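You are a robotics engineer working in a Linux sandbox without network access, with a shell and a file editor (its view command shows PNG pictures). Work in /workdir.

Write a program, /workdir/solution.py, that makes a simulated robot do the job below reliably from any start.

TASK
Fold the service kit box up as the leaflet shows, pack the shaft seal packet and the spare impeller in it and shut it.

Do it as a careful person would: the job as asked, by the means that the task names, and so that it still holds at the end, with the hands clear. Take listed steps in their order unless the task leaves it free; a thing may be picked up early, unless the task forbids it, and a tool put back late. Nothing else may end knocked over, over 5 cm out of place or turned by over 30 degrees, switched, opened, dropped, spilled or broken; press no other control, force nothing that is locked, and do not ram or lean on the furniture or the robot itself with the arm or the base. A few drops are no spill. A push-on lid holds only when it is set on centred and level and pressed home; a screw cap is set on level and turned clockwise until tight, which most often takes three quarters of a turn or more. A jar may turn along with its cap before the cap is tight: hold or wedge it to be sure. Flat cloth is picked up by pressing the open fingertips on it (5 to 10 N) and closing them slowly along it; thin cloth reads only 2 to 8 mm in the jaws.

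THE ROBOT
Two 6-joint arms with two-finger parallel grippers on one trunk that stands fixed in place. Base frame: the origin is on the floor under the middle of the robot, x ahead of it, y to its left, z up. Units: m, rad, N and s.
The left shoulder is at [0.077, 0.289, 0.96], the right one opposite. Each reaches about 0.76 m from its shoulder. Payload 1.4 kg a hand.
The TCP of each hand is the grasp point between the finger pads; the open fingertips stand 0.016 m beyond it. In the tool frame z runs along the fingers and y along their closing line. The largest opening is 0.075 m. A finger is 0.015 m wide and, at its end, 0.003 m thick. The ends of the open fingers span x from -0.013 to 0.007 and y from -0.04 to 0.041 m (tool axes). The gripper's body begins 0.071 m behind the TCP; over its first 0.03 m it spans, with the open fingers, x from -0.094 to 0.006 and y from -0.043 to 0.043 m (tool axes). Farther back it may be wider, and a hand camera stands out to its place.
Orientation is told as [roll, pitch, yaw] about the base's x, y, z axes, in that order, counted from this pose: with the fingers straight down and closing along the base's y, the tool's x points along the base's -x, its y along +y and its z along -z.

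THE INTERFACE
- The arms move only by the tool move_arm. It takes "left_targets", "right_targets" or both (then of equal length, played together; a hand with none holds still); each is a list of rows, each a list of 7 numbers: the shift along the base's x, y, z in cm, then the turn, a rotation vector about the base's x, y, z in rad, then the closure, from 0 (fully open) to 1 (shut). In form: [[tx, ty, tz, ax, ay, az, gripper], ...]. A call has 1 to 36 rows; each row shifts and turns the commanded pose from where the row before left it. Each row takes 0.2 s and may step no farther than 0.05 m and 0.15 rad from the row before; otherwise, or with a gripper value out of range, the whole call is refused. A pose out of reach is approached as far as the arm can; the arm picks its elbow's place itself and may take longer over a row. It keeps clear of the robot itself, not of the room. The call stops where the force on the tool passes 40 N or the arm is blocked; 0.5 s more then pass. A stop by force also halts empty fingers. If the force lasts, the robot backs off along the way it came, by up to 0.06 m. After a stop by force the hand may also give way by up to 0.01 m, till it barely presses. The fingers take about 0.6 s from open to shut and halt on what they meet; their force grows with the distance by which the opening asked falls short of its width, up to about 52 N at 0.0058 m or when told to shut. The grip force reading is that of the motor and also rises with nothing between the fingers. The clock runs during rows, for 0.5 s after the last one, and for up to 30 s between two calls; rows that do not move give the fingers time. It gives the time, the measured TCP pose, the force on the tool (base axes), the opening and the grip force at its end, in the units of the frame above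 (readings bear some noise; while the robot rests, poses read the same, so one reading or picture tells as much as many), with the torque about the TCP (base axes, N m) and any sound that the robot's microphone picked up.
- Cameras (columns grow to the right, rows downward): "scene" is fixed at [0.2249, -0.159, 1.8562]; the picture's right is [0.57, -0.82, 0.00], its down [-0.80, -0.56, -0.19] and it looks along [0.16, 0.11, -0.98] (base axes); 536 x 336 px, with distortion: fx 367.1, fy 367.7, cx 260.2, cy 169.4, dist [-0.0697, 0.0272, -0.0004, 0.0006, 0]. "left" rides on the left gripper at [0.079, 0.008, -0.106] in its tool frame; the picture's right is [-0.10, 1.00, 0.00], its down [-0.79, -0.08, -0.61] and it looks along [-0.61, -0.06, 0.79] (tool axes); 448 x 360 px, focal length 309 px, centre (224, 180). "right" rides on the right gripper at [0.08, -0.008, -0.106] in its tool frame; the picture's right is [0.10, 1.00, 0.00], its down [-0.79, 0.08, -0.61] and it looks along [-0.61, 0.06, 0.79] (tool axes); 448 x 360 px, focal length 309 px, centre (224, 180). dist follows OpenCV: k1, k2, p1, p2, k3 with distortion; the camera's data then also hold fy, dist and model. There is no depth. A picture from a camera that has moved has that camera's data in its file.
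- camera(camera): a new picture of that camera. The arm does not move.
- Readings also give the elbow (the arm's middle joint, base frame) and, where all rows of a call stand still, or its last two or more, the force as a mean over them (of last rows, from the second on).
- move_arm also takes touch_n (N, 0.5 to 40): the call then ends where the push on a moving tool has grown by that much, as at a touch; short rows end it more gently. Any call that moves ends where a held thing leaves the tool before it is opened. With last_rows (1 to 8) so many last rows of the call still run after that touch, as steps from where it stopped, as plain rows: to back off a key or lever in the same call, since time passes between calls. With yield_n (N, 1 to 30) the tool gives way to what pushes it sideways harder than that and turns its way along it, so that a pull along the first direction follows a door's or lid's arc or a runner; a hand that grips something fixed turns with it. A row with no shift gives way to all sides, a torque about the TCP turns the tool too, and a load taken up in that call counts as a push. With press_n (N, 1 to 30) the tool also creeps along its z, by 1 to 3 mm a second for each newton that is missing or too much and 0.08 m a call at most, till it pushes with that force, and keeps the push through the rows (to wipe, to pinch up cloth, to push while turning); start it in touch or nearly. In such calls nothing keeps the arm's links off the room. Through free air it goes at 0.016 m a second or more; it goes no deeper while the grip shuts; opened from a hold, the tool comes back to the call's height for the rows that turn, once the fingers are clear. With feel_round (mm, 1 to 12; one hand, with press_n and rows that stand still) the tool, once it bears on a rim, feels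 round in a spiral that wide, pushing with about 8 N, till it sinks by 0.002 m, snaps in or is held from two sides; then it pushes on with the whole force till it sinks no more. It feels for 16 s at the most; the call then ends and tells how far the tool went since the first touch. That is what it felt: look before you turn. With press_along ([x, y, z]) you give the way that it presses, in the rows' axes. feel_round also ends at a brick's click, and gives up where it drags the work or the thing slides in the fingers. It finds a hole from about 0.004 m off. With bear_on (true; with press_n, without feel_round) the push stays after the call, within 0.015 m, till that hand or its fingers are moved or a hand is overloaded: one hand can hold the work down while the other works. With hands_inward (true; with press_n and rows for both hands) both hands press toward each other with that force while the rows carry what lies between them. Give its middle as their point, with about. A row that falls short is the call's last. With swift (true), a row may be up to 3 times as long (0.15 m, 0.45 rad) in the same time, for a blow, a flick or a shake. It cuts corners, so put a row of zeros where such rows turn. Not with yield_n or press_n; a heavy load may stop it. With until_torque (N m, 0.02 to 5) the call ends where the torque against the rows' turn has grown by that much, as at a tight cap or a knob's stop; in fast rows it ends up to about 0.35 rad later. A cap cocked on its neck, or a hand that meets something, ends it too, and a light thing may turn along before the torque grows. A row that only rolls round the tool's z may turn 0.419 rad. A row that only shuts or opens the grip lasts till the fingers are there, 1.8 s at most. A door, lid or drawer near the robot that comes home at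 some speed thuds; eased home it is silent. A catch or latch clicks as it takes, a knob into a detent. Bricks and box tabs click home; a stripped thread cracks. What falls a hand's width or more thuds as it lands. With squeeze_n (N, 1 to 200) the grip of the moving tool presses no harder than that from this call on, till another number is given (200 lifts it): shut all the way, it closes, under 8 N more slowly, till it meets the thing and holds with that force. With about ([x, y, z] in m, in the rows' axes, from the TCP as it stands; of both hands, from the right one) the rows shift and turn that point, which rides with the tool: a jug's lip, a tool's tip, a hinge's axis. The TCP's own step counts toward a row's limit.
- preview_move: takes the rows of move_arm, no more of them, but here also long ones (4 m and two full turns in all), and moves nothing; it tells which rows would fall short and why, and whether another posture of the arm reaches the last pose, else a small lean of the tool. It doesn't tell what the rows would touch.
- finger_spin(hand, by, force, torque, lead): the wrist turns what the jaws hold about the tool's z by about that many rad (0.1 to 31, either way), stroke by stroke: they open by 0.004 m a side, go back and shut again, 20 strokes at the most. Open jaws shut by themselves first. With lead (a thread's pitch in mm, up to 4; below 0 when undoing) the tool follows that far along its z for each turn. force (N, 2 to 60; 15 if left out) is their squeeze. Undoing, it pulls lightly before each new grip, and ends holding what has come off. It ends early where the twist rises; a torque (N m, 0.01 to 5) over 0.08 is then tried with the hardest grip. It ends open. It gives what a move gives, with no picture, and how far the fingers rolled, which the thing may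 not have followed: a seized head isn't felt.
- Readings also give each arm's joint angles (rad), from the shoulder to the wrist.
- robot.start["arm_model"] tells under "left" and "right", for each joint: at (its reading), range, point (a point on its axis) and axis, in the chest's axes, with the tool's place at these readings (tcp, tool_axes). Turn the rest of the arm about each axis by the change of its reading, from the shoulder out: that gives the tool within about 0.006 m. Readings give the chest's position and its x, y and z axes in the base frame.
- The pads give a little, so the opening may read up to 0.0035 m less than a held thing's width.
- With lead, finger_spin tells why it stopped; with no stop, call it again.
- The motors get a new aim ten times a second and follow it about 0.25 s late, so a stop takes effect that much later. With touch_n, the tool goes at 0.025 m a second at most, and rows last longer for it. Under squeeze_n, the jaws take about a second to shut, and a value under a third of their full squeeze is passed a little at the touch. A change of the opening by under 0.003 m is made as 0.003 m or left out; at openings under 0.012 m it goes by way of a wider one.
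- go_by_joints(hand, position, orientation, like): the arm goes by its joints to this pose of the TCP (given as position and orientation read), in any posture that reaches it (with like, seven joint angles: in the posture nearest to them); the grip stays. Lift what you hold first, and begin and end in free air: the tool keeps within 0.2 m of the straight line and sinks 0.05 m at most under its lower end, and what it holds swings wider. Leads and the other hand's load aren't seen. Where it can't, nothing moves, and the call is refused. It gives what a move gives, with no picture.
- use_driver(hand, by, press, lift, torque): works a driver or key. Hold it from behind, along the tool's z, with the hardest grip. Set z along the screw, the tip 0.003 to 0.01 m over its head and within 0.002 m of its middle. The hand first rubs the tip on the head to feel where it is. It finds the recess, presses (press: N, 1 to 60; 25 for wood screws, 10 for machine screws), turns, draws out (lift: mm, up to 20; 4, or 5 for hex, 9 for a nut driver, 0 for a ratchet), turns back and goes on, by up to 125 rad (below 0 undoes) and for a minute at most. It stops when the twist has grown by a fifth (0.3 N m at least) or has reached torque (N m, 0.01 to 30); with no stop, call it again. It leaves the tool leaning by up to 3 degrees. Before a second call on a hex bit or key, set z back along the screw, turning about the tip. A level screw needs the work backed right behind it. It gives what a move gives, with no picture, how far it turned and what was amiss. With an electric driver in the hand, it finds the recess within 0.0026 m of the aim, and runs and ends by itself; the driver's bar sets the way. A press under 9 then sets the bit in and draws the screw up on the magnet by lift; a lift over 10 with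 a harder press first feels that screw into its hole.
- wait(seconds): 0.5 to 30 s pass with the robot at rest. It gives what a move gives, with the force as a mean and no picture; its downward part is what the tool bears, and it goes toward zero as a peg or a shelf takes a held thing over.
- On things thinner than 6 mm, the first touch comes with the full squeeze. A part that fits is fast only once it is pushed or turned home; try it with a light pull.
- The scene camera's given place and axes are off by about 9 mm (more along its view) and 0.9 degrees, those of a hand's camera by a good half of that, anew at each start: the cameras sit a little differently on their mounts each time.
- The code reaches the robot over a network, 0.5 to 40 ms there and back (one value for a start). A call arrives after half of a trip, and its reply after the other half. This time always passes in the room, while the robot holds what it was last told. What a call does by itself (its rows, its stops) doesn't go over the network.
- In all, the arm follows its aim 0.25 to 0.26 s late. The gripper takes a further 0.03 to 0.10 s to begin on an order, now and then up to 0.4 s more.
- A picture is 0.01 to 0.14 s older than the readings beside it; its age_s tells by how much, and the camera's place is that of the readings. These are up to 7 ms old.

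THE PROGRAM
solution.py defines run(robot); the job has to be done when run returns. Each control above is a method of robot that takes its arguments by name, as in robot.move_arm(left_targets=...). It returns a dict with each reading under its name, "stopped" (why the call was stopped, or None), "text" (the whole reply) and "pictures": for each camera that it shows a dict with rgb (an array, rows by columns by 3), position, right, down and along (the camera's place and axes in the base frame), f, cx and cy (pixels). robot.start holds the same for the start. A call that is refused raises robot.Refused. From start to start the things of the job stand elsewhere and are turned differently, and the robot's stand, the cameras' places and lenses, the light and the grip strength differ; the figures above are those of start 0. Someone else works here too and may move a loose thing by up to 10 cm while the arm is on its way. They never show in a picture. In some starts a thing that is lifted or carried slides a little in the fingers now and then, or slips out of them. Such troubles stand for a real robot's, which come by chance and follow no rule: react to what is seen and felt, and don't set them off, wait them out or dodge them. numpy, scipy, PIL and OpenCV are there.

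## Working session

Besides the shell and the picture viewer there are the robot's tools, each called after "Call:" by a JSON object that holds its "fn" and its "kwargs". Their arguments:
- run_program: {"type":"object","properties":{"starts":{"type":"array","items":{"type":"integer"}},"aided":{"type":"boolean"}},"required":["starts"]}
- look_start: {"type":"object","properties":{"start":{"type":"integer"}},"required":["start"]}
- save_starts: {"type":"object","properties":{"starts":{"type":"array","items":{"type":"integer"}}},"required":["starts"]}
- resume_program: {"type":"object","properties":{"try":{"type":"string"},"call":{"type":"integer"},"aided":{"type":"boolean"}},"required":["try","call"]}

Start 0 reads:
clock: 0.0
left_position: [0.3152, 0.1063, 0.9725]
left_orientation: [-0.011, -0.002, -0.005]
left_contact_force: [0.4, 0.4, -0.6]
left_ft_torque: [-0.03, -0.01, 0.01]
left_gripper_width: 0.075
left_grasp_force: 0.1
left_joint angles: [0.572, 0.319, 0.0, 1.482, 1.333, 1.564, 0.567]
left_elbow: [0.1472, 0.244, 1.2111]
right_position: [0.3301, -0.5248, 0.9527]
right_orientation: [-0.016, -0.002, -0.004]
right_contact_force: [-0.1, 0.7, -0.1]
right_ft_torque: [0.02, -0.02, 0.02]
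right_gripper_width: 0.075
right_grasp_force: 0.0
right_joint angles: [-0.616, 0.436, 0.0, 1.401, 1.293, 1.581, -0.613]
right_elbow: [0.1669, -0.3761, 1.1991]
chest position: [-0.0, 0.0001, 0.9598]
chest axes: [[1.0, -0.0002, 0.0], [0.0002, 1.0, 0.0], [0.0, 0.0, 1.0]]
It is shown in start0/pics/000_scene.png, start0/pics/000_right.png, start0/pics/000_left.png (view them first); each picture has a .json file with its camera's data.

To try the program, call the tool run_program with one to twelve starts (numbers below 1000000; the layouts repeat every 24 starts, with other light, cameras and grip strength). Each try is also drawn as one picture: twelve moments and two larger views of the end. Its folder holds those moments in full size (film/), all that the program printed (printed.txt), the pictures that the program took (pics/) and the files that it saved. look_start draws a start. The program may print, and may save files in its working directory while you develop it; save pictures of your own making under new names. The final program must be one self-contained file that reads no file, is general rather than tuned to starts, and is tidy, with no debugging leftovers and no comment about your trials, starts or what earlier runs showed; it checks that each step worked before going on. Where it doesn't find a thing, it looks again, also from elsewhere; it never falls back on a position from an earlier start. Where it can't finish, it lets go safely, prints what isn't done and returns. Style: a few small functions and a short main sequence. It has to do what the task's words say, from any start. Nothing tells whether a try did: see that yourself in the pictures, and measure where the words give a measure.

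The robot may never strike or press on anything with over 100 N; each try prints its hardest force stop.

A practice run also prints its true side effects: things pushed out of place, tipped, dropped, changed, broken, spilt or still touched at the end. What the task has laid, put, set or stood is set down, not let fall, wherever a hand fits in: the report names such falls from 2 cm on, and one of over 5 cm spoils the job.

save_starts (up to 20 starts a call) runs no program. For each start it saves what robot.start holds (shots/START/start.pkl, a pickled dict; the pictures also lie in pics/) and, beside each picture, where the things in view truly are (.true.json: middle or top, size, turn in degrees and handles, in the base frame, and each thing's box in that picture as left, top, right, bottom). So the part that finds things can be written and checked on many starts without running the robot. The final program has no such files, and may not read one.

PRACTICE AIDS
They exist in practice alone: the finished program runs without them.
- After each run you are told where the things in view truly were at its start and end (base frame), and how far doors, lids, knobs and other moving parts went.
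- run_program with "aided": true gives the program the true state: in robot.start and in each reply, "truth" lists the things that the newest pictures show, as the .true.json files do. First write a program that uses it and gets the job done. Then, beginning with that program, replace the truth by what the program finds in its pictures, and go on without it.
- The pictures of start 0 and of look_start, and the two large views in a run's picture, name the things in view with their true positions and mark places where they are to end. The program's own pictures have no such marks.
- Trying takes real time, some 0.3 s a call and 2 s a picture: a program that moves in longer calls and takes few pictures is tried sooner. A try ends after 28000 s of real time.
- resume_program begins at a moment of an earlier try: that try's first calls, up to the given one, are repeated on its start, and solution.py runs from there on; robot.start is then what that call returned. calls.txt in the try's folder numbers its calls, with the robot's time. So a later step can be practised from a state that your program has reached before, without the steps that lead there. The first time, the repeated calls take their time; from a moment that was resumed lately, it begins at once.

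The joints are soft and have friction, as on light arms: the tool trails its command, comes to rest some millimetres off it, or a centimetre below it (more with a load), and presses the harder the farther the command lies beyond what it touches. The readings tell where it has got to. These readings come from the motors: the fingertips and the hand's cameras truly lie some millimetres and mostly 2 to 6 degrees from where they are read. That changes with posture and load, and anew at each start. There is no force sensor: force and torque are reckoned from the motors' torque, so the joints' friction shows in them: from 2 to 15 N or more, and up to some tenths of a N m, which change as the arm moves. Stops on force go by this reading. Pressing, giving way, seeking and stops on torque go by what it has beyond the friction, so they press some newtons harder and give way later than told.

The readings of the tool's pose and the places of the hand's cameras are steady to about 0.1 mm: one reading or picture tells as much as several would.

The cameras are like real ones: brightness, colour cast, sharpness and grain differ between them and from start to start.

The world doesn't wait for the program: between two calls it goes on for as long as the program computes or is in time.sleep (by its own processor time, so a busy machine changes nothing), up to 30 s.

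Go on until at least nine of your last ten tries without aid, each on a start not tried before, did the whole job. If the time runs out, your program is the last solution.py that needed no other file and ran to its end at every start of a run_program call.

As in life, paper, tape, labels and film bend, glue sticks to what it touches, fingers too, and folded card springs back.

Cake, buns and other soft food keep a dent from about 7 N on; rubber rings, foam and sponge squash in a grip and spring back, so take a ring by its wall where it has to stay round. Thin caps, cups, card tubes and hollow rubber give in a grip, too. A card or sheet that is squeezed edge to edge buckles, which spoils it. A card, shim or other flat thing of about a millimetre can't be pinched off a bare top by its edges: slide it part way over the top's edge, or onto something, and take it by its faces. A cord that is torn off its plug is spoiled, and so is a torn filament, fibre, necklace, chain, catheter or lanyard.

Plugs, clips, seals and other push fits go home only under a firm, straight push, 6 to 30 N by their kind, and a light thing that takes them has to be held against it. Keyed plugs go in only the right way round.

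```bash
cd /workdir; ls -laR . | head -50; cat start0/pics/*.json; nproc; python3 --version
```

```text
.:
total 16
drwxr-xr-x  4 agent agent 4096 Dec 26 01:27 .
drwxr-xr-x 22 root  root  4096 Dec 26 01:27 ..
drwxr-xr-x  2 agent agent 4096 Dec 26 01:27 pics
drwxr-xr-x  3 agent agent 4096 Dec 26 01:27 start0

./pics:
total 8
drwxr-xr-x 2 agent agent 4096 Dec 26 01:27 .
drwxr-xr-x 4 agent agent 4096 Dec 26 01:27 ..

./start0:
total 12
drwxr-xr-x 3 agent agent 4096 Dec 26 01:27 .
drwxr-xr-x 4 agent agent 4096 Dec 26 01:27 ..
drwxr-xr-x 2 agent agent 4096 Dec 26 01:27 pics

./start0/pics:
total 708
drwxr-xr-x 2 agent agent   4096 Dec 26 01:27 .
drwxr-xr-x 3 agent agent   4096 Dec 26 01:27 ..
-rw-r--r-- 1 agent agent    199 Jan  1  1970 000_left.json
-rw-r--r-- 1 agent agent 234609 Jan  1  1970 000_left.png
-rw-r--r-- 1 agent agent    199 Jan  1  1970 000_right.json
-rw-r--r-- 1 agent agent 173712 Jan  1  1970 000_right.png
-rw-r--r-- 1 agent agent    276 Jan  1  1970 000_scene.json
-rw-r--r-- 1 agent agent 290223 Jan  1  1970 000_scene.png
{"position": [0.2362, 0.1153, 1.0782], "right": [0.103, 0.9947, -0.0085], "down": [0.7861, -0.0761, 0.6135], "along": [0.6095, -0.0699, -0.7897], "f": 309.1, "cx": 224.0, "cy": 180.0, "age_s": 0.025}{"position": [0.2495, -0.5298, 1.0587], "right": [-0.094, 0.9954, -0.0146], "down": [0.7863, 0.0832, 0.6123], "along": [0.6107, 0.0461, -0.7905], "f": 309.1, "cx": 224.0, "cy": 180.0, "age_s": 0.052}{"position": [0.2249, -0.159, 1.8562], "right": [0.5732, -0.8194, 0.0], "down": [-0.8043, -0.5626, -0.1915], "along": [0.1569, 0.1098, -0.9815], "f": 367.1, "cx": 260.2, "cy": 169.4, "fy": 367.7, "dist": [-0.0697, 0.0272, -0.0004, 0.0006, 0], "model": "radial", "age_s": 0.05}2
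Python 3.13.15
```

View /workdir/start0/pics/000_scene.png

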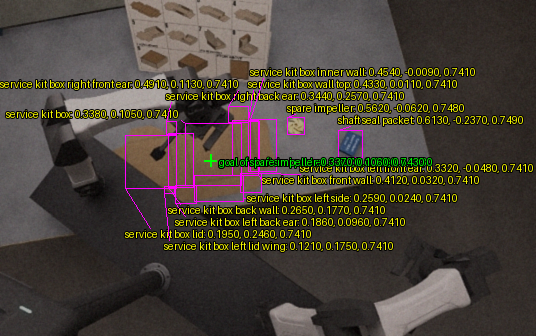

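View /workdir/start0/pics/000_right.png

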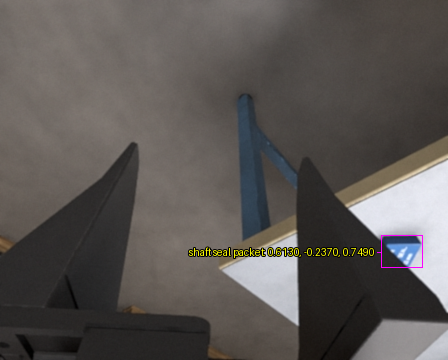

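View /workdir/start0/pics/000_left.png

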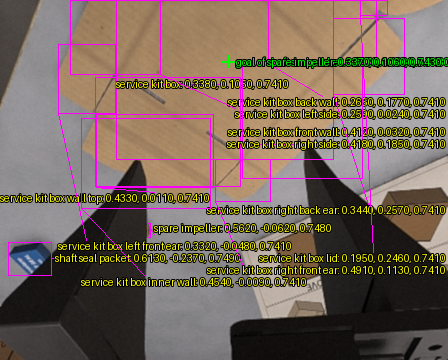

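Call:
{"fn": "save_starts", "kwargs": {"starts": [0,1,2,3,4,5,6,7,8,9,10,11]}}

```text
shots/0: start.pkl, pics/000_scene.true.json, pics/000_right.true.json, pics/000_left.true.json
shots/1: start.pkl, pics/000_scene.true.json, pics/000_right.true.json, pics/000_left.true.json
shots/2: start.pkl, pics/000_scene.true.json, pics/000_right.true.json, pics/000_left.true.json
shots/3: start.pkl, pics/000_scene.true.json, pics/000_right.true.json, pics/000_left.true.json
shots/4: start.pkl, pics/000_scene.true.json, pics/000_right.true.json, pics/000_left.true.json
shots/5: start.pkl, pics/000_scene.true.json, pics/000_right.true.json, pics/000_left.true.json
shots/6: start.pkl, pics/000_scene.true.json, pics/000_right.true.json, pics/000_left.true.json
shots/7: start.pkl, pics/000_scene.true.json, pics/000_right.true.json, pics/000_left.true.json
shots/8: start.pkl, pics/000_scene.true.json, pics/000_right.true.json, pics/000_left.true.json
shots/9: start.pkl, pics/000_scene.true.json, pics/000_right.true.json, pics/000_left.true.json
shots/10: start.pkl, pics/000_scene.true.json, pics/000_right.true.json, pics/000_left.true.json
shots/11: start.pkl, pics/000_scene.true.json, pics/000_right.true.json, pics/000_left.true.json
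```

Call:
{"fn": "look_start", "kwargs": {"start": 1}}

```text
clock: 0.0
left_position: [0.248, 0.4809, 1.0069]
left_orientation: [0.012, 0.0, 0.004]
left_contact_force: [0.4, 0.0, 0.3]
left_ft_torque: [0.0, 0.0, 0.02]
left_gripper_width: 0.0751
left_grasp_force: 0.0
left_joint angles: [-0.658, 0.082, 0.0, 1.634, 1.419, 1.581, -0.654]
left_elbow: [0.093, 0.325, 1.223]
right_position: [0.347, -0.4986, 0.952]
right_orientation: [-0.014, -0.005, -0.003]
right_contact_force: [0.0, 0.8, -0.1]
right_ft_torque: [-0.01, -0.02, -0.01]
right_gripper_width: 0.0751
right_grasp_force: 0.1
right_joint angles: [-0.536, 0.435, 0.0, 1.403, 1.292, 1.581, -0.534]
right_elbow: [0.1729, -0.367, 1.199]
chest position: [0.0002, 0.0, 0.9599]
chest axes: [[1.0, 0.0, 0.0], [0.0, 1.0, 0.0], [0.0, 0.0, 1.0]]
pictures: runs/002_start1/pics/000_scene.png, runs/002_start1/pics/000_right.png, runs/002_start1/pics/000_left.png
```

```bash
cd /workdir; ls -R shots/0; cat shots/0/pics/000_scene.true.json; echo; python3 -c "
import pickle
s=pickle.load(open('shots/0/start.pkl','rb'))
for k,v in s.items():
    if k=='pictures':
        for c,p in v.items(): print(c,{a:(b if a!='rgb' else b.shape) for a,b in p.items()})
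    else: print(k,':',v)
"; pip list 2>/dev/null
```

```text
shots/0:
pics
start.pkl

shots/0/pics:
000_left.json
000_left.png
000_left.true.json
000_right.json
000_right.png
000_right.true.json
000_scene.json
000_scene.png
000_scene.true.json
{"time_s": 0.0, "things": [{"name": "service kit box", "centre": [0.338, 0.105, 0.741], "size": [0.173, 0.153, 0.003], "yaw": 45.0, "tilt": 0, "foot_top_z": [0.74, 0.743], "box": [185, 123, 241, 185]}, {"name": "shaft seal packet", "centre": [0.613, -0.237, 0.749], "size": [0.07, 0.05, 0.018], "yaw": -173.0, "tilt": 0, "foot_top_z": [0.74, 0.758], "box": [338, 130, 362, 157]}, {"name": "service kit box inside", "top": [0.337, 0.106, 0.743], "size": [0.146, 0.116], "yaw": 45.0}, {"name": "spare impeller", "centre": [0.562, -0.062, 0.748], "size": [0.054, 0.054, 0.016], "yaw": 34.0, "tilt": 0, "foot_top_z": [0.74, 0.756], "box": [287, 117, 304, 134]}, {"name": "service kit box back wall", "centre": [0.265, 0.177, 0.741], "moves": "turns", "axis": [0.7, 0.71, 0.0], "pivot": [0.284, 0.158, 0.741], "now": -0.0, "shut_open": [90.0, 0.0], "box": [168, 133, 193, 187]}, {"name": "service kit box left side", "centre": [0.259, 0.024, 0.741], "moves": "turns", "axis": [-0.71, 0.7, 0.0], "pivot": [0.278, 0.043, 0.741], "now": -0.0, "shut_open": [90.0, 0.0], "box": [194, 175, 243, 201]}, {"name": "service kit box front wall", "centre": [0.412, 0.032, 0.741], "moves": "turns", "axis": [-0.7, -0.71, 0.0], "pivot": [0.393, 0.051, 0.741], "now": -0.0, "shut_open": [90.0, 0.0], "box": [232, 120, 258, 175]}, {"name": "service kit box right side", "centre": [0.418, 0.185, 0.741], "moves": "turns", "axis": [0.71, -0.7, 0.0], "pivot": [0.399, 0.166, 0.741], "now": -0.0, "shut_open": [90.0, 0.0]}, {"name": "service kit box left back ear", "centre": [0.186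, 0.096, 0.741], "handles": [[0.177, 0.119, 0.741]], "moves": "turns", "axis": [0.7, 0.71, 0.0], "pivot": [0.206, 0.075, 0.741], "now": 0.0, "shut_open": [90.0, 0.0], "box": [175, 185, 196, 203]}, {"name": "service kit box right back ear", "centre": [0.344, 0.257, 0.741], "handles": [[0.325, 0.27, 0.741]], "moves": "turns", "axis": [0.7, 0.71, 0.0], "pivot": [0.366, 0.237, 0.741], "now": 0.0, "shut_open": [90.0, 0.0], "box": [166, 121, 176, 134]}, {"name": "service kit box wall top", "centre": [0.433, 0.011, 0.741], "moves": "turns", "axis": [-0.7, -0.71, 0.0], "pivot": [0.431, 0.014, 0.741], "now": -0.0, "shut_open": [90.0, 0.0], "box": [248, 121, 259, 171]}, {"name": "service kit box left front ear", "centre": [0.332, -0.048, 0.741], "handles": [[0.356, -0.056, 0.741]], "moves": "turns", "axis": [-0.7, -0.71, 0.0], "pivot": [0.311, -0.028, 0.741], "now": -0.0, "shut_open": [90.0, 0.0], "box": [240, 173, 261, 192]}, {"name": "service kit box right front ear", "centre": [0.491, 0.113, 0.741], "handles": [[0.504, 0.095, 0.741]], "moves": "turns", "axis": [-0.7, -0.71, 0.0], "pivot": [0.47, 0.135, 0.741], "now": -0.0, "shut_open": [90.0, 0.0], "box": [228, 106, 248, 122]}, {"name": "service kit box inner wall", "centre": [0.454, -0.009, 0.741], "handles": [[0.467, -0.022, 0.741]], "moves": "turns", "axis": [-0.7, -0.71, 0.0], "pivot": [0.436, 0.009, 0.741], "now": -0.0, "shut_open": [90.0, 0.0], "box": [250, 119, 276, 171]}, {"name": "service kit box lid", "centre": [0.195, 0.246, 0.741], "moves": "turns", "axis": [0.7, 0.71, 0.0], "pivot": [0.246, 0.196, 0.741], "now": 0.0, "shut_open": [90.0, 0.0], "box": [125, 135, 176, 188]}, {"name": "service kit box left lid wing", "centre": [0.121, 0.175, 0.741], "handles": [[0.1, 0.172, 0.741]], "moves": "turns", "axis": [-0.71, 0.7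, 0.0], "pivot": [0.137, 0.187, 0.741], "now": 0.0, "shut_open": [90.0, 0.0], "box": [164, 186, 174, 193]}]}
stopped : None
text : clock: 0.0
left_position: [0.3152, 0.1063, 0.9725]
left_orientation: [-0.011, -0.002, -0.005]
left_contact_force: [0.4, 0.4, -0.6]
left_ft_torque: [-0.03, -0.01, 0.01]
left_gripper_width: 0.075
left_grasp_force: 0.1
left_joint angles: [0.572, 0.319, 0.0, 1.482, 1.333, 1.564, 0.567]
left_elbow: [0.1472, 0.244, 1.2111]
right_position: [0.3301, -0.5248, 0.9527]
right_orientation: [-0.016, -0.002, -0.004]
right_contact_force: [-0.1, 0.7, -0.1]
right_ft_torque: [0.02, -0.02, 0.02]
right_gripper_width: 0.075
right_grasp_force: 0.0
right_joint angles: [-0.616, 0.436, 0.0, 1.401, 1.293, 1.581, -0.613]
right_elbow: [0.1669, -0.3761, 1.1991]
chest position: [-0.0, 0.0001, 0.9598]
chest axes: [[1.0, -0.0002, 0.0], [0.0002, 1.0, 0.0], [0.0, 0.0, 1.0]]
clock : 0.0
left_position : [0.3152, 0.1063, 0.9725]
left_orientation : [-0.011, -0.002, -0.005]
left_contact_force : [0.4, 0.4, -0.6]
left_ft_torque : [-0.03, -0.01, 0.01]
left_gripper_width : 0.075
left_grasp_force : 0.1
left_joint angles : [0.572, 0.319, 0.0, 1.482, 1.333, 1.564, 0.567]
left_elbow : [0.1472, 0.244, 1.2111]
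right_position : [0.3301, -0.5248, 0.9527]
right_orientation : [-0.016, -0.002, -0.004]
right_contact_force : [-0.1, 0.7, -0.1]
right_ft_torque : [0.02, -0.02, 0.02]
right_gripper_width : 0.075
right_grasp_force : 0.0
right_joint angles : [-0.616, 0.436, 0.0, 1.401, 1.293, 1.581, -0.613]
right_elbow : [0.1669, -0.3761, 1.1991]
chest position : [-0.0, 0.0001, 0.9598]
chest axes : [[1.0, -0.0002, 0.0], [0.0002, 1.0, 0.0], [0.0, 0.0, 1.0]]
scene {'position': array([ 0.2249, -0.159 ,  1.8562]), 'right': array([ 0.5732, -0.8194,  0.    ]), 'down': array([-0.8043, -0.5626, -0.1915]), 'along': array([ 0.1569,  0.1098, -0.9815]), 'f': 367.1, 'cx': 260.2, 'cy': 169.4, 'fy': 367.7, 'dist': array([-0.0697,  0.0272, -0.0004,  0.0006,  0.    ]), 'model': 'radial', 'age_s': 0.05, 'rgb': (336, 536, 3)}
right {'position': array([ 0.2495, -0.5298,  1.0587]), 'right': array([-0.094 ,  0.9954, -0.0146]), 'down': array([0.7863, 0.0832, 0.6123]), 'along': array([ 0.6107,  0.0461, -0.7905]), 'f': 309.1, 'cx': 224.0, 'cy': 180.0, 'age_s': 0.052, 'rgb': (360, 448, 3)}
left {'position': array([0.2362, 0.1153, 1.0782]), 'right': array([ 0.103 ,  0.9947, -0.0085]), 'down': array([ 0.7861, -0.0761,  0.6135]), 'along': array([ 0.6095, -0.0699, -0.7897]), 'f': 309.1, 'cx': 224.0, 'cy': 180.0, 'age_s': 0.025, 'rgb': (360, 448, 3)}
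arm_model : {'left': {'at': [0.5716, 0.31922, 0.0, 1.48248, 1.33326, 1.56347, 0.56671], 'range': [[-2.58309, 3.01942], [-1.53589, 2.05949], [0.0, 0.0], [0.03491, 3.05433], [-1.53589, 1.53589], [0.03491, 3.10669], [-2.05949, 2.05949]], 'point': [[0.06, 0.3, -0.0409], [0.0768, 0.2892, 0.0], [0.0768, 0.2892, 0.0], [0.1465, 0.2443, 0.2507], [0.3586, 0.1079, 0.253], [0.3923, 0.0863, 0.1792], [0.3591, 0.1073, 0.1437]], 'axis': [[0.0, 0.0, -1.0], [0.541, 0.841, 0.0], [0.0, 0.0, 0.0], [0.541, 0.841, 0.0], [0.541, 0.841, 0.0], [0.841, -0.541, 0.0065], [-0.0015, 0.0097, 1.0]], 'slides': [False, False, False, False, False, False, False], 'tcp': [0.3153, 0.1062, 0.0126], 'tool_axes': [[-1.0, 0.005, -0.0016], [0.005, 0.9999, -0.0097], [0.0015, -0.0097, -1.0]]}, 'right': {'at': [-0.61593, 0.43563, 0.0, 1.40098, 1.29416, 1.58197, -0.61296], 'range': [[-2.58309, 3.01942], [-1.53589, 2.05949], [0.0, 0.0], [0.03491, 3.05433], [-1.53589, 1.53589], [0.03491, 3.10669], [-2.05949, 2.05949]], 'point': [[0.06, -0.3, -0.0409], [0.0763, -0.3115, 0.0], [0.0763, -0.3115, 0.0], [0.1673, -0.3759, 0.2394], [0.3731, -0.5216, 0.2329], [0.4059, -0.5449, 0.1593], [0.3738, -0.5226, 0.1236]], 'axis': [[0.0, 0.0, 1.0], [0.5778, 0.8162, 0.0], [0.0, 0.0, 0.0], [0.5778, 0.8162, 0.0], [0.5778, 0.8162, 0.0], [-0.8162, 0.5777, -0.0108], [0.0024, -0.0154, -0.9999]], 'slides': [False, False, False, False, False, False, False], 'tcp': [0.3301, -0.5245, -0.0075], 'tool_axes': [[-1.0, 0.0031, -0.0024], [0.0031, 0.9999, -0.0154], [0.0024, -0.0154, -0.9999]]}}
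```

View /workdir/runs/002_start1/pics/000_scene.png

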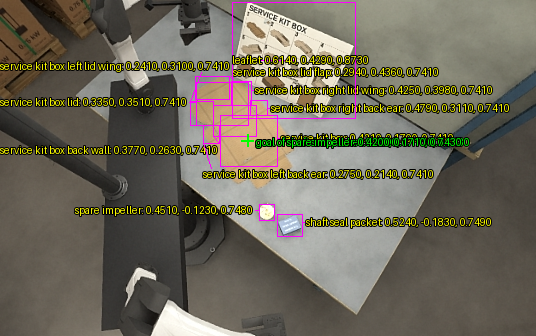

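```bash
cd /workdir; mkdir -p dev/out; cat > dev/mosaic.py <<'E'
import pickle,sys,cv2,numpy as np
ims=[]
for s in range(12):
    st=pickle.load(open(f'shots/{s}/start.pkl','rb'))
    im=st['pictures']['scene']['rgb'].copy()
    cv2.putText(im,str(s),(5,20),0,0.7,(255,255,0),2)
    ims.append(im)
m=np.vstack([np.hstack(ims[i*3:i*3+3]) for i in range(4)])
cv2.imwrite('dev/out/m.png',m[...,::-1])
st=pickle.load(open(f'shots/1/start.pkl','rb'))
im=st['pictures']['scene']['rgb']
cv2.imwrite('dev/out/a.png',cv2.resize(im[:250,170:400,::-1],None,fx=5,fy=5,interpolation=cv2.INTER_CUBIC))
E
python3 dev/mosaic.py; cat shots/1/pics/000_scene.true.json
```

```text
{"time_s": 0.0, "things": [{"name": "service kit box", "centre": [0.421, 0.17, 0.741], "size": [0.173, 0.153, 0.003], "yaw": 25.0, "tilt": 0, "foot_top_z": [0.74, 0.743], "box": [220, 115, 277, 166]}, {"name": "shaft seal packet", "centre": [0.524, -0.183, 0.749], "size": [0.07, 0.05, 0.018], "yaw": -166.0, "tilt": 0, "foot_top_z": [0.74, 0.758], "box": [277, 214, 302, 236]}, {"name": "service kit box inside", "top": [0.42, 0.171, 0.743], "size": [0.146, 0.116], "yaw": 25.0}, {"name": "spare impeller", "centre": [0.451, -0.123, 0.748], "size": [0.054, 0.054, 0.016], "yaw": 144.0, "tilt": 0, "foot_top_z": [0.74, 0.756], "box": [259, 204, 274, 220]}, {"name": "service kit box lid flap", "centre": [0.294, 0.436, 0.741], "handles": [[0.288, 0.449, 0.741]], "moves": "turns", "axis": [0.9, 0.43, 0.0], "pivot": [0.304, 0.416, 0.741], "now": 0.0, "shut_open": [90.0, 0.0], "box": [195, 76, 229, 99]}, {"name": "service kit box lid", "centre": [0.335, 0.351, 0.741], "moves": "turns", "axis": [0.9, 0.43, 0.0], "pivot": [0.365, 0.287, 0.741], "now": 0.0, "shut_open": [90.0, 0.0], "box": [196, 82, 248, 125]}, {"name": "service kit box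 left lid wing", "centre": [0.241, 0.31, 0.741], "handles": [[0.22, 0.315, 0.741]], "moves": "turns", "axis": [-0.43, 0.9, 0.0], "pivot": [0.26, 0.316, 0.741], "now": 0.0, "shut_open": [90.0, 0.0], "box": [190, 101, 213, 125]}, {"name": "service kit box right lid wing", "centre": [0.425, 0.398, 0.741], "handles": [[0.435, 0.417, 0.741]], "moves": "turns", "axis": [0.43, -0.9, 0.0], "pivot": [0.409, 0.387, 0.741], "now": 0.0, "shut_open": [90.0, 0.0], "box": [231, 81, 251, 105]}, {"name": "service kit box back wall", "centre": [0.377, 0.263, 0.741], "moves": "turns", "axis": [0.9, 0.43, 0.0], "pivot": [0.388, 0.239, 0.741], "now": -0.0, "shut_open": [90.0, 0.0], "box": [213, 105, 256, 136]}, {"name": "service kit box left back ear", "centre": [0.275, 0.214, 0.741], "handles": [[0.275, 0.239, 0.741]], "moves": "turns", "axis": [0.9, 0.43, 0.0], "pivot": [0.287, 0.187, 0.741], "now": 0.0, "shut_open": [90.0, 0.0], "box": [203, 125, 219, 143]}, {"name": "service kit box right back ear", "centre": [0.479, 0.311, 0.741], "handles": [[0.465, 0.329, 0.741]], "moves": "turns", "axis": [0.9, 0.43, 0.0], "pivot": [0.492, 0.284, 0.741], "now": 0.0, "shut_open": [90.0, 0.0], "box": [250, 100, 267, 115]}, {"name": "leaflet", "centre": [0.614, 0.429, 0.873], "size": [0.42, 0.193, 0.265], "yaw": -37.0, "tilt": 0, "foot_top_z": [0.74, 1.005], "box": [232, 2, 355, 118]}]}
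```

View /workdir/dev/out/m.png

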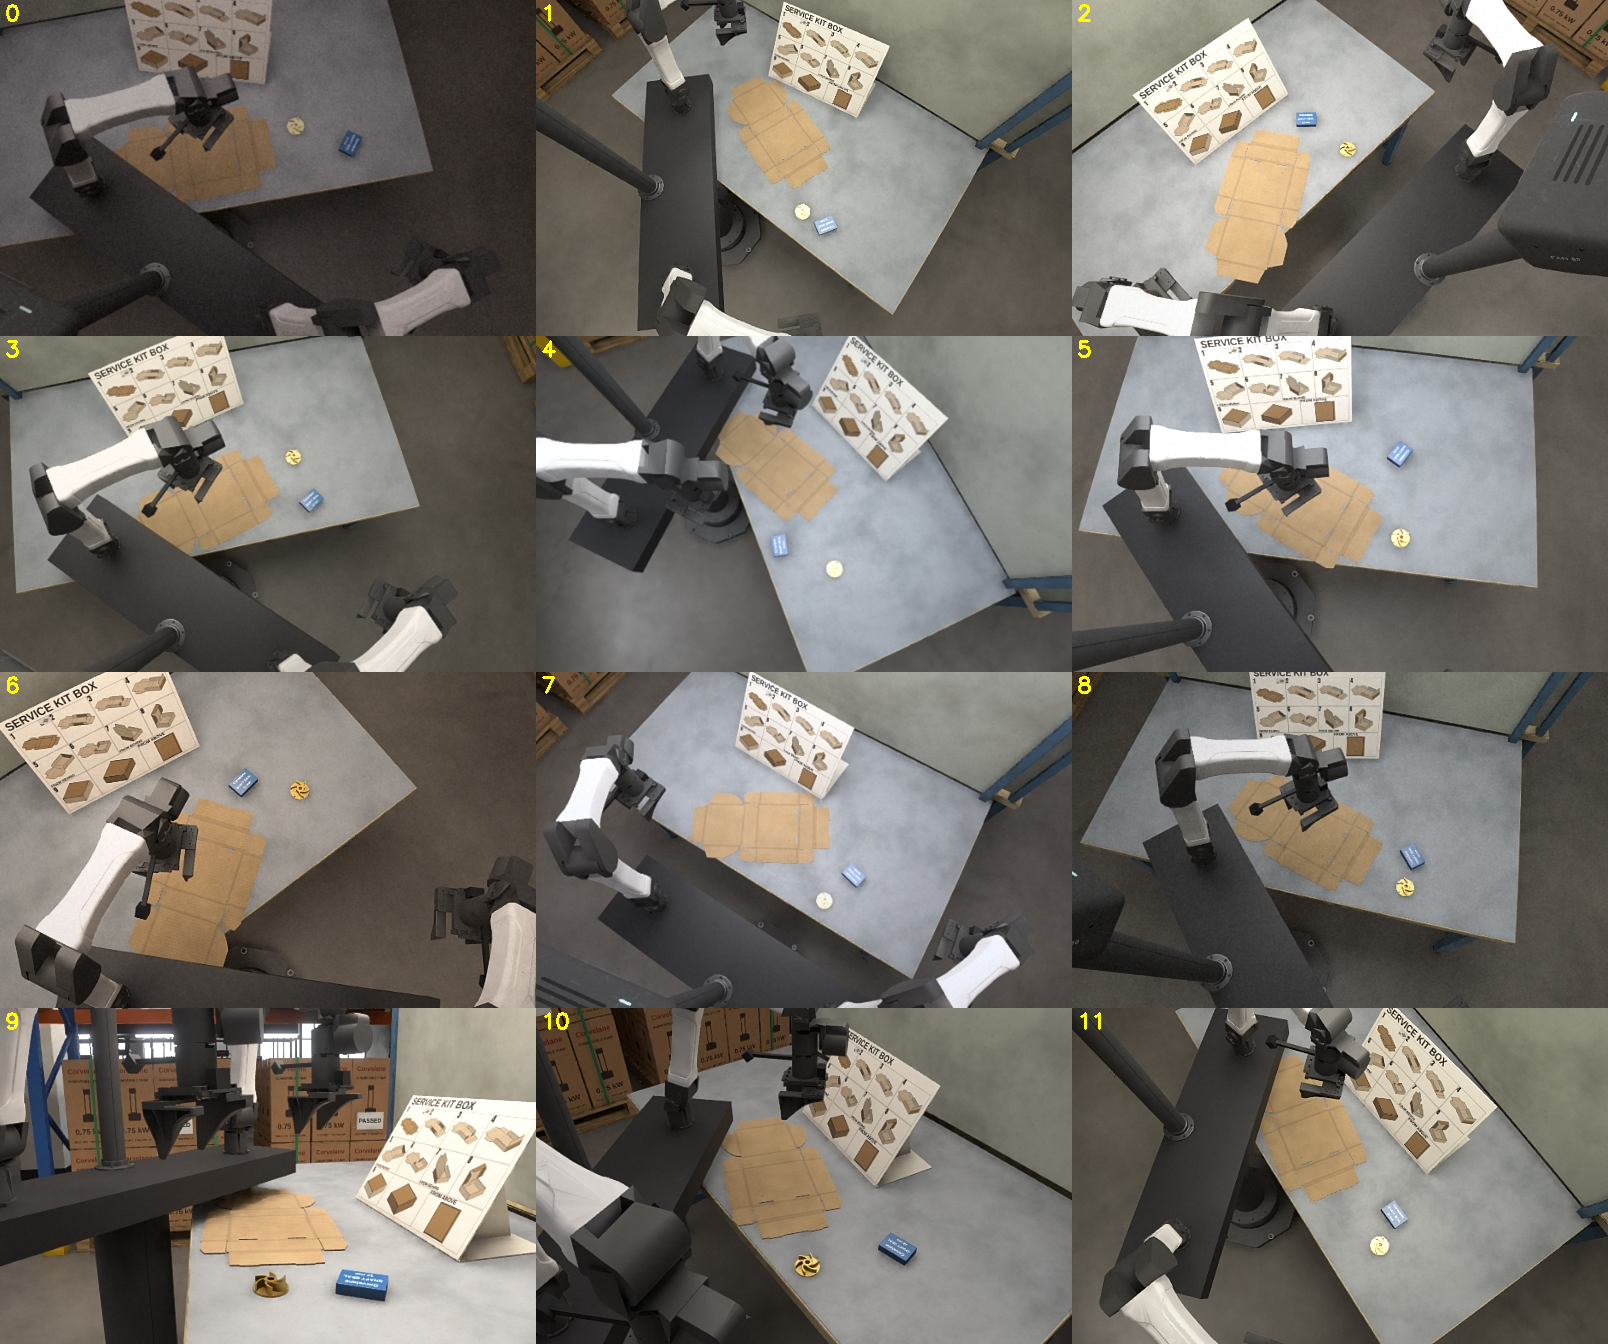

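View /workdir/dev/out/a.png

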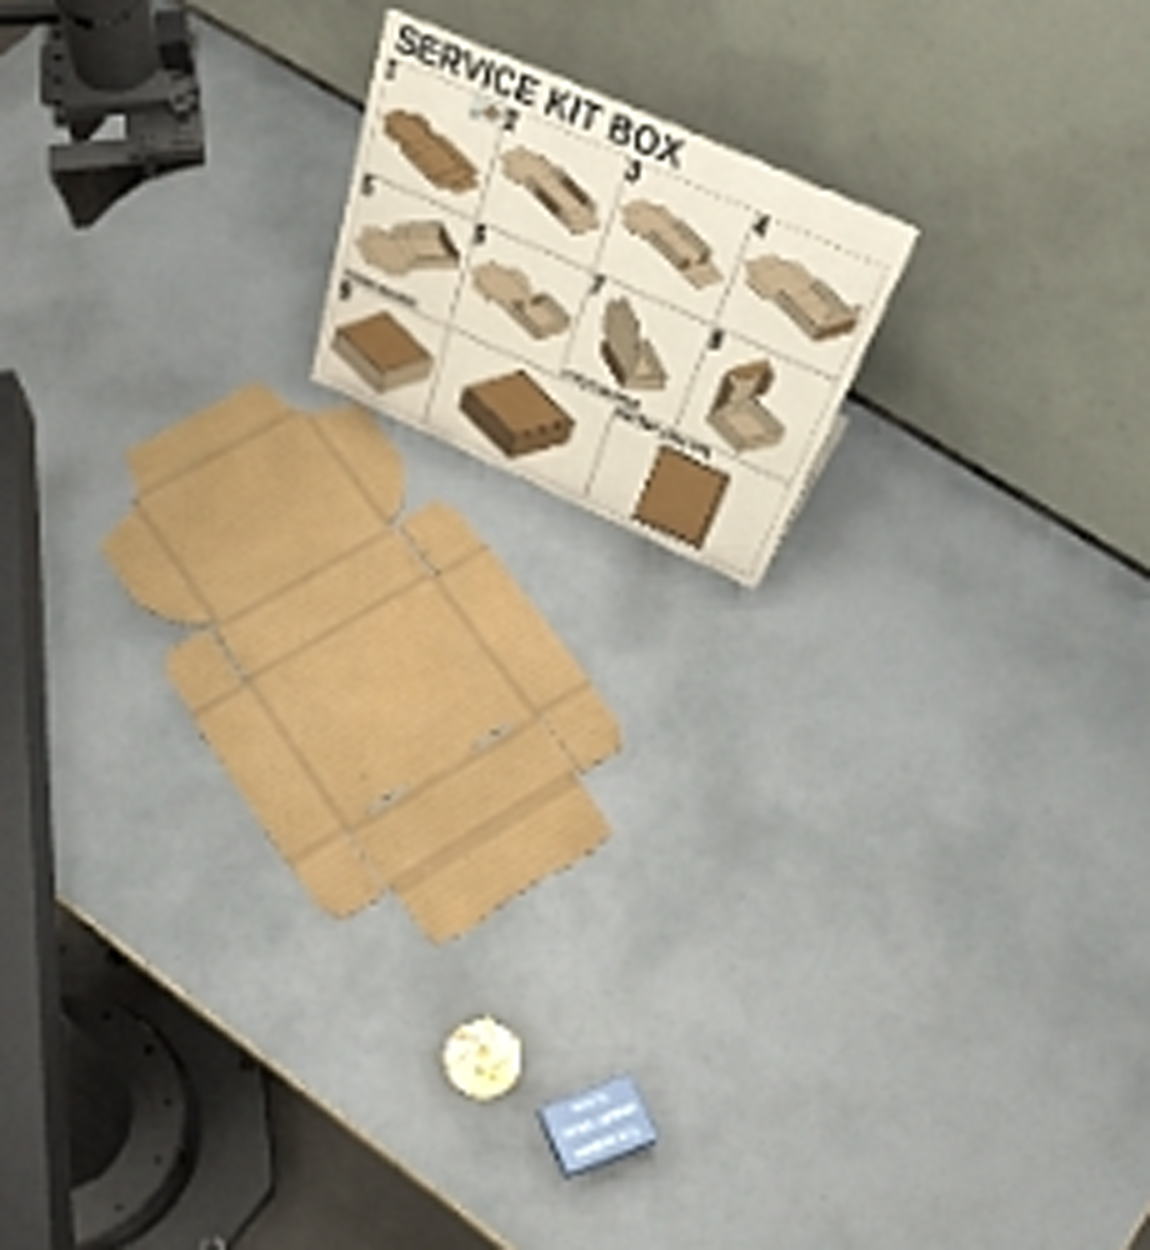

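Call:
{"fn": "save_starts", "kwargs": {"starts": [12,13,14,15,16,17,18,19,20,21,22,23,24,25,48,49]}}

```text
shots/12: start.pkl, pics/000_scene.true.json, pics/000_right.true.json, pics/000_left.true.json
shots/13: start.pkl, pics/000_scene.true.json, pics/000_right.true.json, pics/000_left.true.json
shots/14: start.pkl, pics/000_scene.true.json, pics/000_right.true.json, pics/000_left.true.json
shots/15: start.pkl, pics/000_scene.true.json, pics/000_right.true.json, pics/000_left.true.json
shots/16: start.pkl, pics/000_scene.true.json, pics/000_right.true.json, pics/000_left.true.json
shots/17: start.pkl, pics/000_scene.true.json, pics/000_right.true.json, pics/000_left.true.json
shots/18: start.pkl, pics/000_scene.true.json, pics/000_right.true.json, pics/000_left.true.json
shots/19: start.pkl, pics/000_scene.true.json, pics/000_right.true.json, pics/000_left.true.json
shots/20: start.pkl, pics/000_scene.true.json, pics/000_right.true.json, pics/000_left.true.json
shots/21: start.pkl, pics/000_scene.true.json, pics/000_right.true.json, pics/000_left.true.json
shots/22: start.pkl, pics/000_scene.true.json, pics/000_right.true.json, pics/000_left.true.json
shots/23: start.pkl, pics/000_scene.true.json, pics/000_right.true.json, pics/000_left.true.json
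shots/24: start.pkl, pics/000_scene.true.json, pics/000_right.true.json, pics/000_left.true.json
shots/25: start.pkl, pics/000_scene.true.json, pics/000_right.true.json, pics/000_left.true.json
shots/48: start.pkl, pics/000_scene.true.json, pics/000_right.true.json, pics/000_left.true.json
shots/49: start.pkl, pics/000_scene.true.json, pics/000_right.true.json, pics/000_left.true.json
```

```bash
cd /workdir; cat > dev/tab.py <<'E'
import pickle,json,glob,numpy as np,cv2
np.set_printoptions(precision=3,suppress=True,linewidth=200)
for s in list(range(26))+[48,49]:
    T={}
    for f in glob.glob(f'shots/{s}/pics/*.true.json'):
        for t in json.load(open(f))['things']: T[t['name']]=t
    st=pickle.load(open(f'shots/{s}/start.pkl','rb'))
    b=T.get('service kit box',{})
    g=lambda n:(T[n]['centre'],T[n]['yaw'],T[n]['size']) if n in T else None
    print(s,'box',g('service kit box'),'pk',g('shaft seal packet'),'imp',g('spare impeller'),'\n     leaf',g('leaflet'),'cam',st['pictures']['scene']['position'],st['pictures']['scene']['rgb'].shape,st['pictures']['scene']['f'],st['left_position'],st['right_position'], [n for n in T if not n.startswith('service kit') and n not in('shaft seal packet','spare impeller','leaflet')])
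ims=[]
for s in range(12,24):
    st=pickle.load(open(f'shots/{s}/start.pkl','rb'))
    im=st['pictures']['scene']['rgb'].copy()
    cv2.putText(im,str(s),(5,20),0,0.7,(255,255,0),2)
    ims.append(im)
m=np.vstack([np.hstack(ims[i*3:i*3+3]) for i in range(4)])
cv2.imwrite('dev/out/m.png',m[...,::-1])
E
python3 dev/tab.py
```

```text
0 box ([0.338, 0.105, 0.741], 45.0, [0.173, 0.153, 0.003]) pk ([0.613, -0.237, 0.749], -173.0, [0.07, 0.05, 0.018]) imp ([0.562, -0.062, 0.748], 34.0, [0.054, 0.054, 0.016]) 
     leaf None cam [ 0.225 -0.159  1.856] (336, 536, 3) 367.1 [0.3152, 0.1063, 0.9725] [0.3301, -0.5248, 0.9527] []
1 box ([0.421, 0.17, 0.741], 25.0, [0.173, 0.153, 0.003]) pk ([0.524, -0.183, 0.749], -166.0, [0.07, 0.05, 0.018]) imp ([0.451, -0.123, 0.748], 144.0, [0.054, 0.054, 0.016]) 
     leaf ([0.614, 0.429, 0.873], -37.0, [0.42, 0.193, 0.265]) cam [ 0.397 -0.351  1.81 ] (336, 536, 3) 300.1 [0.248, 0.4809, 1.0069] [0.347, -0.4986, 0.952] []
2 box ([0.512, 0.149, 0.741], 35.0, [0.173, 0.153, 0.003]) pk ([0.584, -0.113, 0.749], -133.0, [0.07, 0.05, 0.018]) imp ([0.399, -0.137, 0.748], 58.0, [0.054, 0.054, 0.016]) 
     leaf None cam [0.095 0.238 1.795] (336, 536, 3) 338.0 [0.3078, 0.5424, 0.9528] [0.2751, -0.4454, 1.0144] []
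3 box ([0.377, 0.13, 0.741], 60.0, [0.173, 0.153, 0.003]) pk ([0.538, -0.136, 0.749], -14.0, [0.07, 0.05, 0.018]) imp ([0.641, -0.002, 0.748], -165.0, [0.054, 0.054, 0.016]) 
     leaf None cam [ 0.207 -0.126  1.827] (336, 536, 3) 321.2 [0.2985, 0.148, 1.0122] [0.28, -0.4408, 0.9491] []
4 box ([0.439, 0.086, 0.741], 70.0, [0.173, 0.153, 0.003]) pk ([0.528, -0.173, 0.749], 122.0, [0.07, 0.05, 0.018]) imp ([0.729, -0.173, 0.748], -75.0, [0.054, 0.054, 0.016]) 
     leaf None cam [ 0.63  -0.297  1.723] (336, 536, 3) 287.2 [0.3561, 0.1733, 0.9521] [0.286, -0.1714, 1.0123] []
5 box ([0.399, 0.084, 0.741], 22.0, [0.173, 0.153, 0.003]) pk ([0.713, 0.063, 0.749], -166.0, [0.07, 0.05, 0.018]) imp ([0.543, -0.14, 0.748], 6.0, [0.054, 0.054, 0.016]) 
     leaf None cam [ 0.263 -0.161  1.821] (336, 536, 3) 369.3 [0.312, 0.1153, 0.9524] [0.2714, -0.4556, 1.0137] []
6 box ([0.407, 0.17, 0.741], 81.0, [0.173, 0.153, 0.003]) pk ([0.666, 0.104, 0.749], -34.0, [0.07, 0.05, 0.018]) imp ([0.67, -0.058, 0.748], 103.0, [0.054, 0.054, 0.016]) 
     leaf None cam [0.212 0.005 1.844] (336, 536, 3) 414.1 [0.3353, 0.2064, 0.9853] [0.2926, -0.4157, 0.9503] []
7 box ([0.505, 0.152, 0.741], 30.0, [0.173, 0.153, 0.003]) pk ([0.485, -0.172, 0.749], 76.0, [0.07, 0.05, 0.018]) imp ([0.357, -0.129, 0.748], -65.0, [0.054, 0.054, 0.016]) 
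     leaf None cam [ 0.154 -0.134  1.857] (336, 536, 3) 327.3 [0.2518, 0.4753, 0.9722] [0.3416, -0.5051, 0.9526] []
8 box ([0.388, 0.226, 0.741], 28.0, [0.173, 0.153, 0.003]) pk ([0.597, 0.011, 0.749], 83.0, [0.07, 0.05, 0.018]) imp ([0.521, -0.056, 0.748], 74.0, [0.054, 0.054, 0.016]) 
     leaf None cam [ 0.182 -0.215  1.816] (336, 536, 3) 365.5 [0.3252, 0.2223, 0.9513] [0.2995, -0.4044, 0.9495] []
9 box ([0.285, 0.142, 0.741], 40.0, [0.173, 0.153, 0.003]) pk ([0.557, -0.002, 0.749], -164.0, [0.07, 0.05, 0.018]) imp ([0.445, -0.078, 0.748], -162.0, [0.054, 0.054, 0.016]) 
     leaf None cam [ 0.777 -0.543  1.035] (336, 536, 3) 425.6 [0.3202, 0.2328, 0.9514] [0.3112, -0.1178, 0.9519] []
10 box ([0.338, 0.235, 0.741], 23.0, [0.173, 0.153, 0.003]) pk ([0.645, 0.043, 0.749], 147.0, [0.07, 0.05, 0.018]) imp ([0.451, -0.03, 0.748], 95.0, [0.054, 0.054, 0.016]) 
     leaf None cam [ 0.516 -0.616  1.488] (336, 536, 3) 425.6 [0.355, 0.2751, 0.9521] [0.2973, -0.4025, 0.9745] []
11 box ([0.321, 0.095, 0.741], 35.0, [0.173, 0.153, 0.003]) pk ([0.615, -0.089, 0.749], -44.0, [0.07, 0.05, 0.018]) imp ([0.589, -0.188, 0.748], -150.0, [0.054, 0.054, 0.016]) 
     leaf None cam [ 0.467 -0.343  1.783] (336, 536, 3) 361.0 [0.3015, 0.143, 0.9773] [0.3275, -0.5214, 0.9531] []
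12 box ([0.395, 0.1, 0.741], 51.0, [0.173, 0.153, 0.003]) pk ([0.613, -0.101, 0.749], 170.0, [0.07, 0.05, 0.018]) imp ([0.574, -0.241, 0.748], 100.0, [0.054, 0.054, 0.016]) 
     leaf None cam [ 0.289 -0.077  1.888] (336, 536, 3) 401.3 [0.2557, 0.0939, 0.9996] [0.3113, -0.5432, 0.9534] []
13 box ([0.437, 0.047, 0.741], 68.0, [0.173, 0.153, 0.003]) pk ([0.704, -0.027, 0.749], 18.0, [0.07, 0.05, 0.018]) imp ([0.544, -0.149, 0.748], -125.0, [0.054, 0.054, 0.016]) 
     leaf ([0.483, 0.451, 0.873], -26.0, [0.42, 0.193, 0.265]) cam [ 0.314 -0.072  1.791] (336, 536, 3) 331.9 [0.2686, 0.4534, 0.9881] [0.3411, -0.1966, 0.9522] []
14 box ([0.329, 0.16, 0.741], 53.0, [0.173, 0.153, 0.003]) pk ([0.714, 0.013, 0.749], -110.0, [0.07, 0.05, 0.018]) imp ([0.527, -0.103, 0.748], 18.0, [0.054, 0.054, 0.016]) 
     leaf None cam [ 0.653 -0.498  1.596] (336, 536, 3) 415.2 [0.3206, 0.2276, 0.9512] [0.2892, -0.4263, 0.9983] []
15 box ([0.514, 0.137, 0.741], 20.0, [0.173, 0.153, 0.003]) pk ([0.575, -0.131, 0.749], -72.0, [0.07, 0.05, 0.018]) imp ([0.392, -0.103, 0.748], -92.0, [0.054, 0.054, 0.016]) 
     leaf None cam [ 0.105 -0.03   2.154] (336, 536, 3) 425.6 [0.3516, 0.1787, 0.9524] [0.2734, -0.4464, 1.0135] []
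16 box ([0.329, 0.127, 0.741], 33.0, [0.173, 0.153, 0.003]) pk ([0.572, 0.052, 0.749], 43.0, [0.07, 0.05, 0.018]) imp ([0.616, -0.152, 0.748], 163.0, [0.054, 0.054, 0.016]) 
     leaf None cam [ 0.34  -0.223  1.809] (336, 536, 3) 311.9 [0.2979, 0.1543, 1.0203] [0.2822, -0.4341, 0.9498] []
17 box ([0.378, 0.138, 0.741], 26.0, [0.173, 0.153, 0.003]) pk ([0.525, -0.039, 0.749], 15.0, [0.07, 0.05, 0.018]) imp ([0.582, -0.121, 0.748], -133.0, [0.054, 0.054, 0.016]) 
     leaf None cam [ 0.156 -0.007  2.085] (336, 536, 3) 425.6 [0.299, 0.15, 0.9967] [0.2506, -0.1071, 1.0188] []
18 box ([0.305, 0.233, 0.741], 27.0, [0.173, 0.153, 0.003]) pk ([0.545, 0.174, 0.749], -173.0, [0.07, 0.05, 0.018]) imp ([0.567, -0.144, 0.748], 110.0, [0.054, 0.054, 0.016]) 
     leaf ([0.445, 0.536, 0.873], -51.0, [0.42, 0.193, 0.265]) cam [ 0.316 -0.854  1.808] (336, 536, 3) 425.6 [0.3541, 0.2997, 0.9517] [0.3058, -0.3849, 0.9495] []
19 box ([0.474, 0.18, 0.741], 24.0, [0.173, 0.153, 0.003]) pk ([0.583, -0.138, 0.749], 127.0, [0.07, 0.05, 0.018]) imp ([0.444, -0.216, 0.748], 172.0, [0.054, 0.054, 0.016]) 
     leaf None cam [0.161 0.764 1.444] (336, 536, 3) 310.1 [0.3015, 0.1419, 1.0235] [0.2751, -0.4462, 1.0014] []
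20 box ([0.52, 0.179, 0.741], 33.0, [0.173, 0.153, 0.003]) pk ([0.563, -0.173, 0.749], 131.0, [0.07, 0.05, 0.018]) imp ([0.408, -0.087, 0.748], 178.0, [0.054, 0.054, 0.016]) 
     leaf None cam [ 0.311 -0.503  1.681] (336, 536, 3) 425.6 [0.2781, 0.1842, 1.0133] [0.2797, -0.4393, 0.9856] []
21 box ([0.501, 0.055, 0.741], 19.0, [0.173, 0.153, 0.003]) pk ([0.767, -0.179, 0.749], -83.0, [0.07, 0.05, 0.018]) imp ([0.632, -0.221, 0.748], -42.0, [0.054, 0.054, 0.016]) 
     leaf None cam [ 0.211 -0.035  1.799] (336, 536, 3) 397.7 [0.3513, 0.4907, 0.9535] [0.2849, -0.1734, 1.0046] []
22 box ([0.37, 0.162, 0.741], 77.0, [0.173, 0.153, 0.003]) pk ([0.499, -0.041, 0.749], 20.0, [0.07, 0.05, 0.018]) imp ([0.662, -0.001, 0.748], -176.0, [0.054, 0.054, 0.016]) 
     leaf None cam [ 0.422 -0.159  1.867] (336, 536, 3) 332.6 [0.3501, 0.179, 0.9521] [0.3571, -0.4823, 0.952] []
23 box ([0.429, 0.195, 0.741], -17.0, [0.173, 0.153, 0.003]) pk ([0.627, -0.139, 0.749], 103.0, [0.07, 0.05, 0.018]) imp ([0.365, -0.23, 0.748], 148.0, [0.054, 0.054, 0.016]) 
     leaf None cam [0.119 0.092 1.804] (336, 536, 3) 425.6 [0.3237, 0.5246, 0.953] [0.2962, -0.1527, 0.9884] []
24 box ([0.338, 0.105, 0.741], 45.0, [0.173, 0.153, 0.003]) pk ([0.613, -0.237, 0.749], -173.0, [0.07, 0.05, 0.018]) imp ([0.562, -0.062, 0.748], 34.0, [0.054, 0.054, 0.016]) 
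     leaf None cam [ 0.423 -0.559  1.693] (336, 536, 3) 361.2 [0.294, 0.1606, 1.0211] [0.3289, -0.5215, 0.952] []
25 box ([0.421, 0.17, 0.741], 25.0, [0.173, 0.153, 0.003]) pk ([0.524, -0.183, 0.749], -166.0, [0.07, 0.05, 0.018]) imp ([0.451, -0.123, 0.748], 144.0, [0.054, 0.054, 0.016]) 
     leaf None cam [ 0.308 -0.062  1.882] (336, 536, 3) 391.3 [0.3599, 0.1615, 0.9525] [0.347, -0.4982, 0.9514] []
48 box ([0.338, 0.105, 0.741], 45.0, [0.173, 0.153, 0.003]) pk ([0.613, -0.237, 0.749], -173.0, [0.07, 0.05, 0.018]) imp ([0.562, -0.062, 0.748], 34.0, [0.054, 0.054, 0.016]) 
     leaf None cam [ 0.182 -0.409  2.094] (336, 536, 3) 425.6 [0.3129, 0.1136, 0.987] [0.2635, -0.4612, 0.9797] []
49 box ([0.421, 0.17, 0.741], 25.0, [0.173, 0.153, 0.003]) pk ([0.524, -0.183, 0.749], -166.0, [0.07, 0.05, 0.018]) imp ([0.451, -0.123, 0.748], 144.0, [0.054, 0.054, 0.016]) 
     leaf ([0.614, 0.429, 0.873], -37.0, [0.42, 0.193, 0.265]) cam [ 0.192 -0.268  1.83 ] (336, 536, 3) 349.8 [0.248, 0.481, 0.9705] [0.3469, -0.4982, 0.9514] []
```

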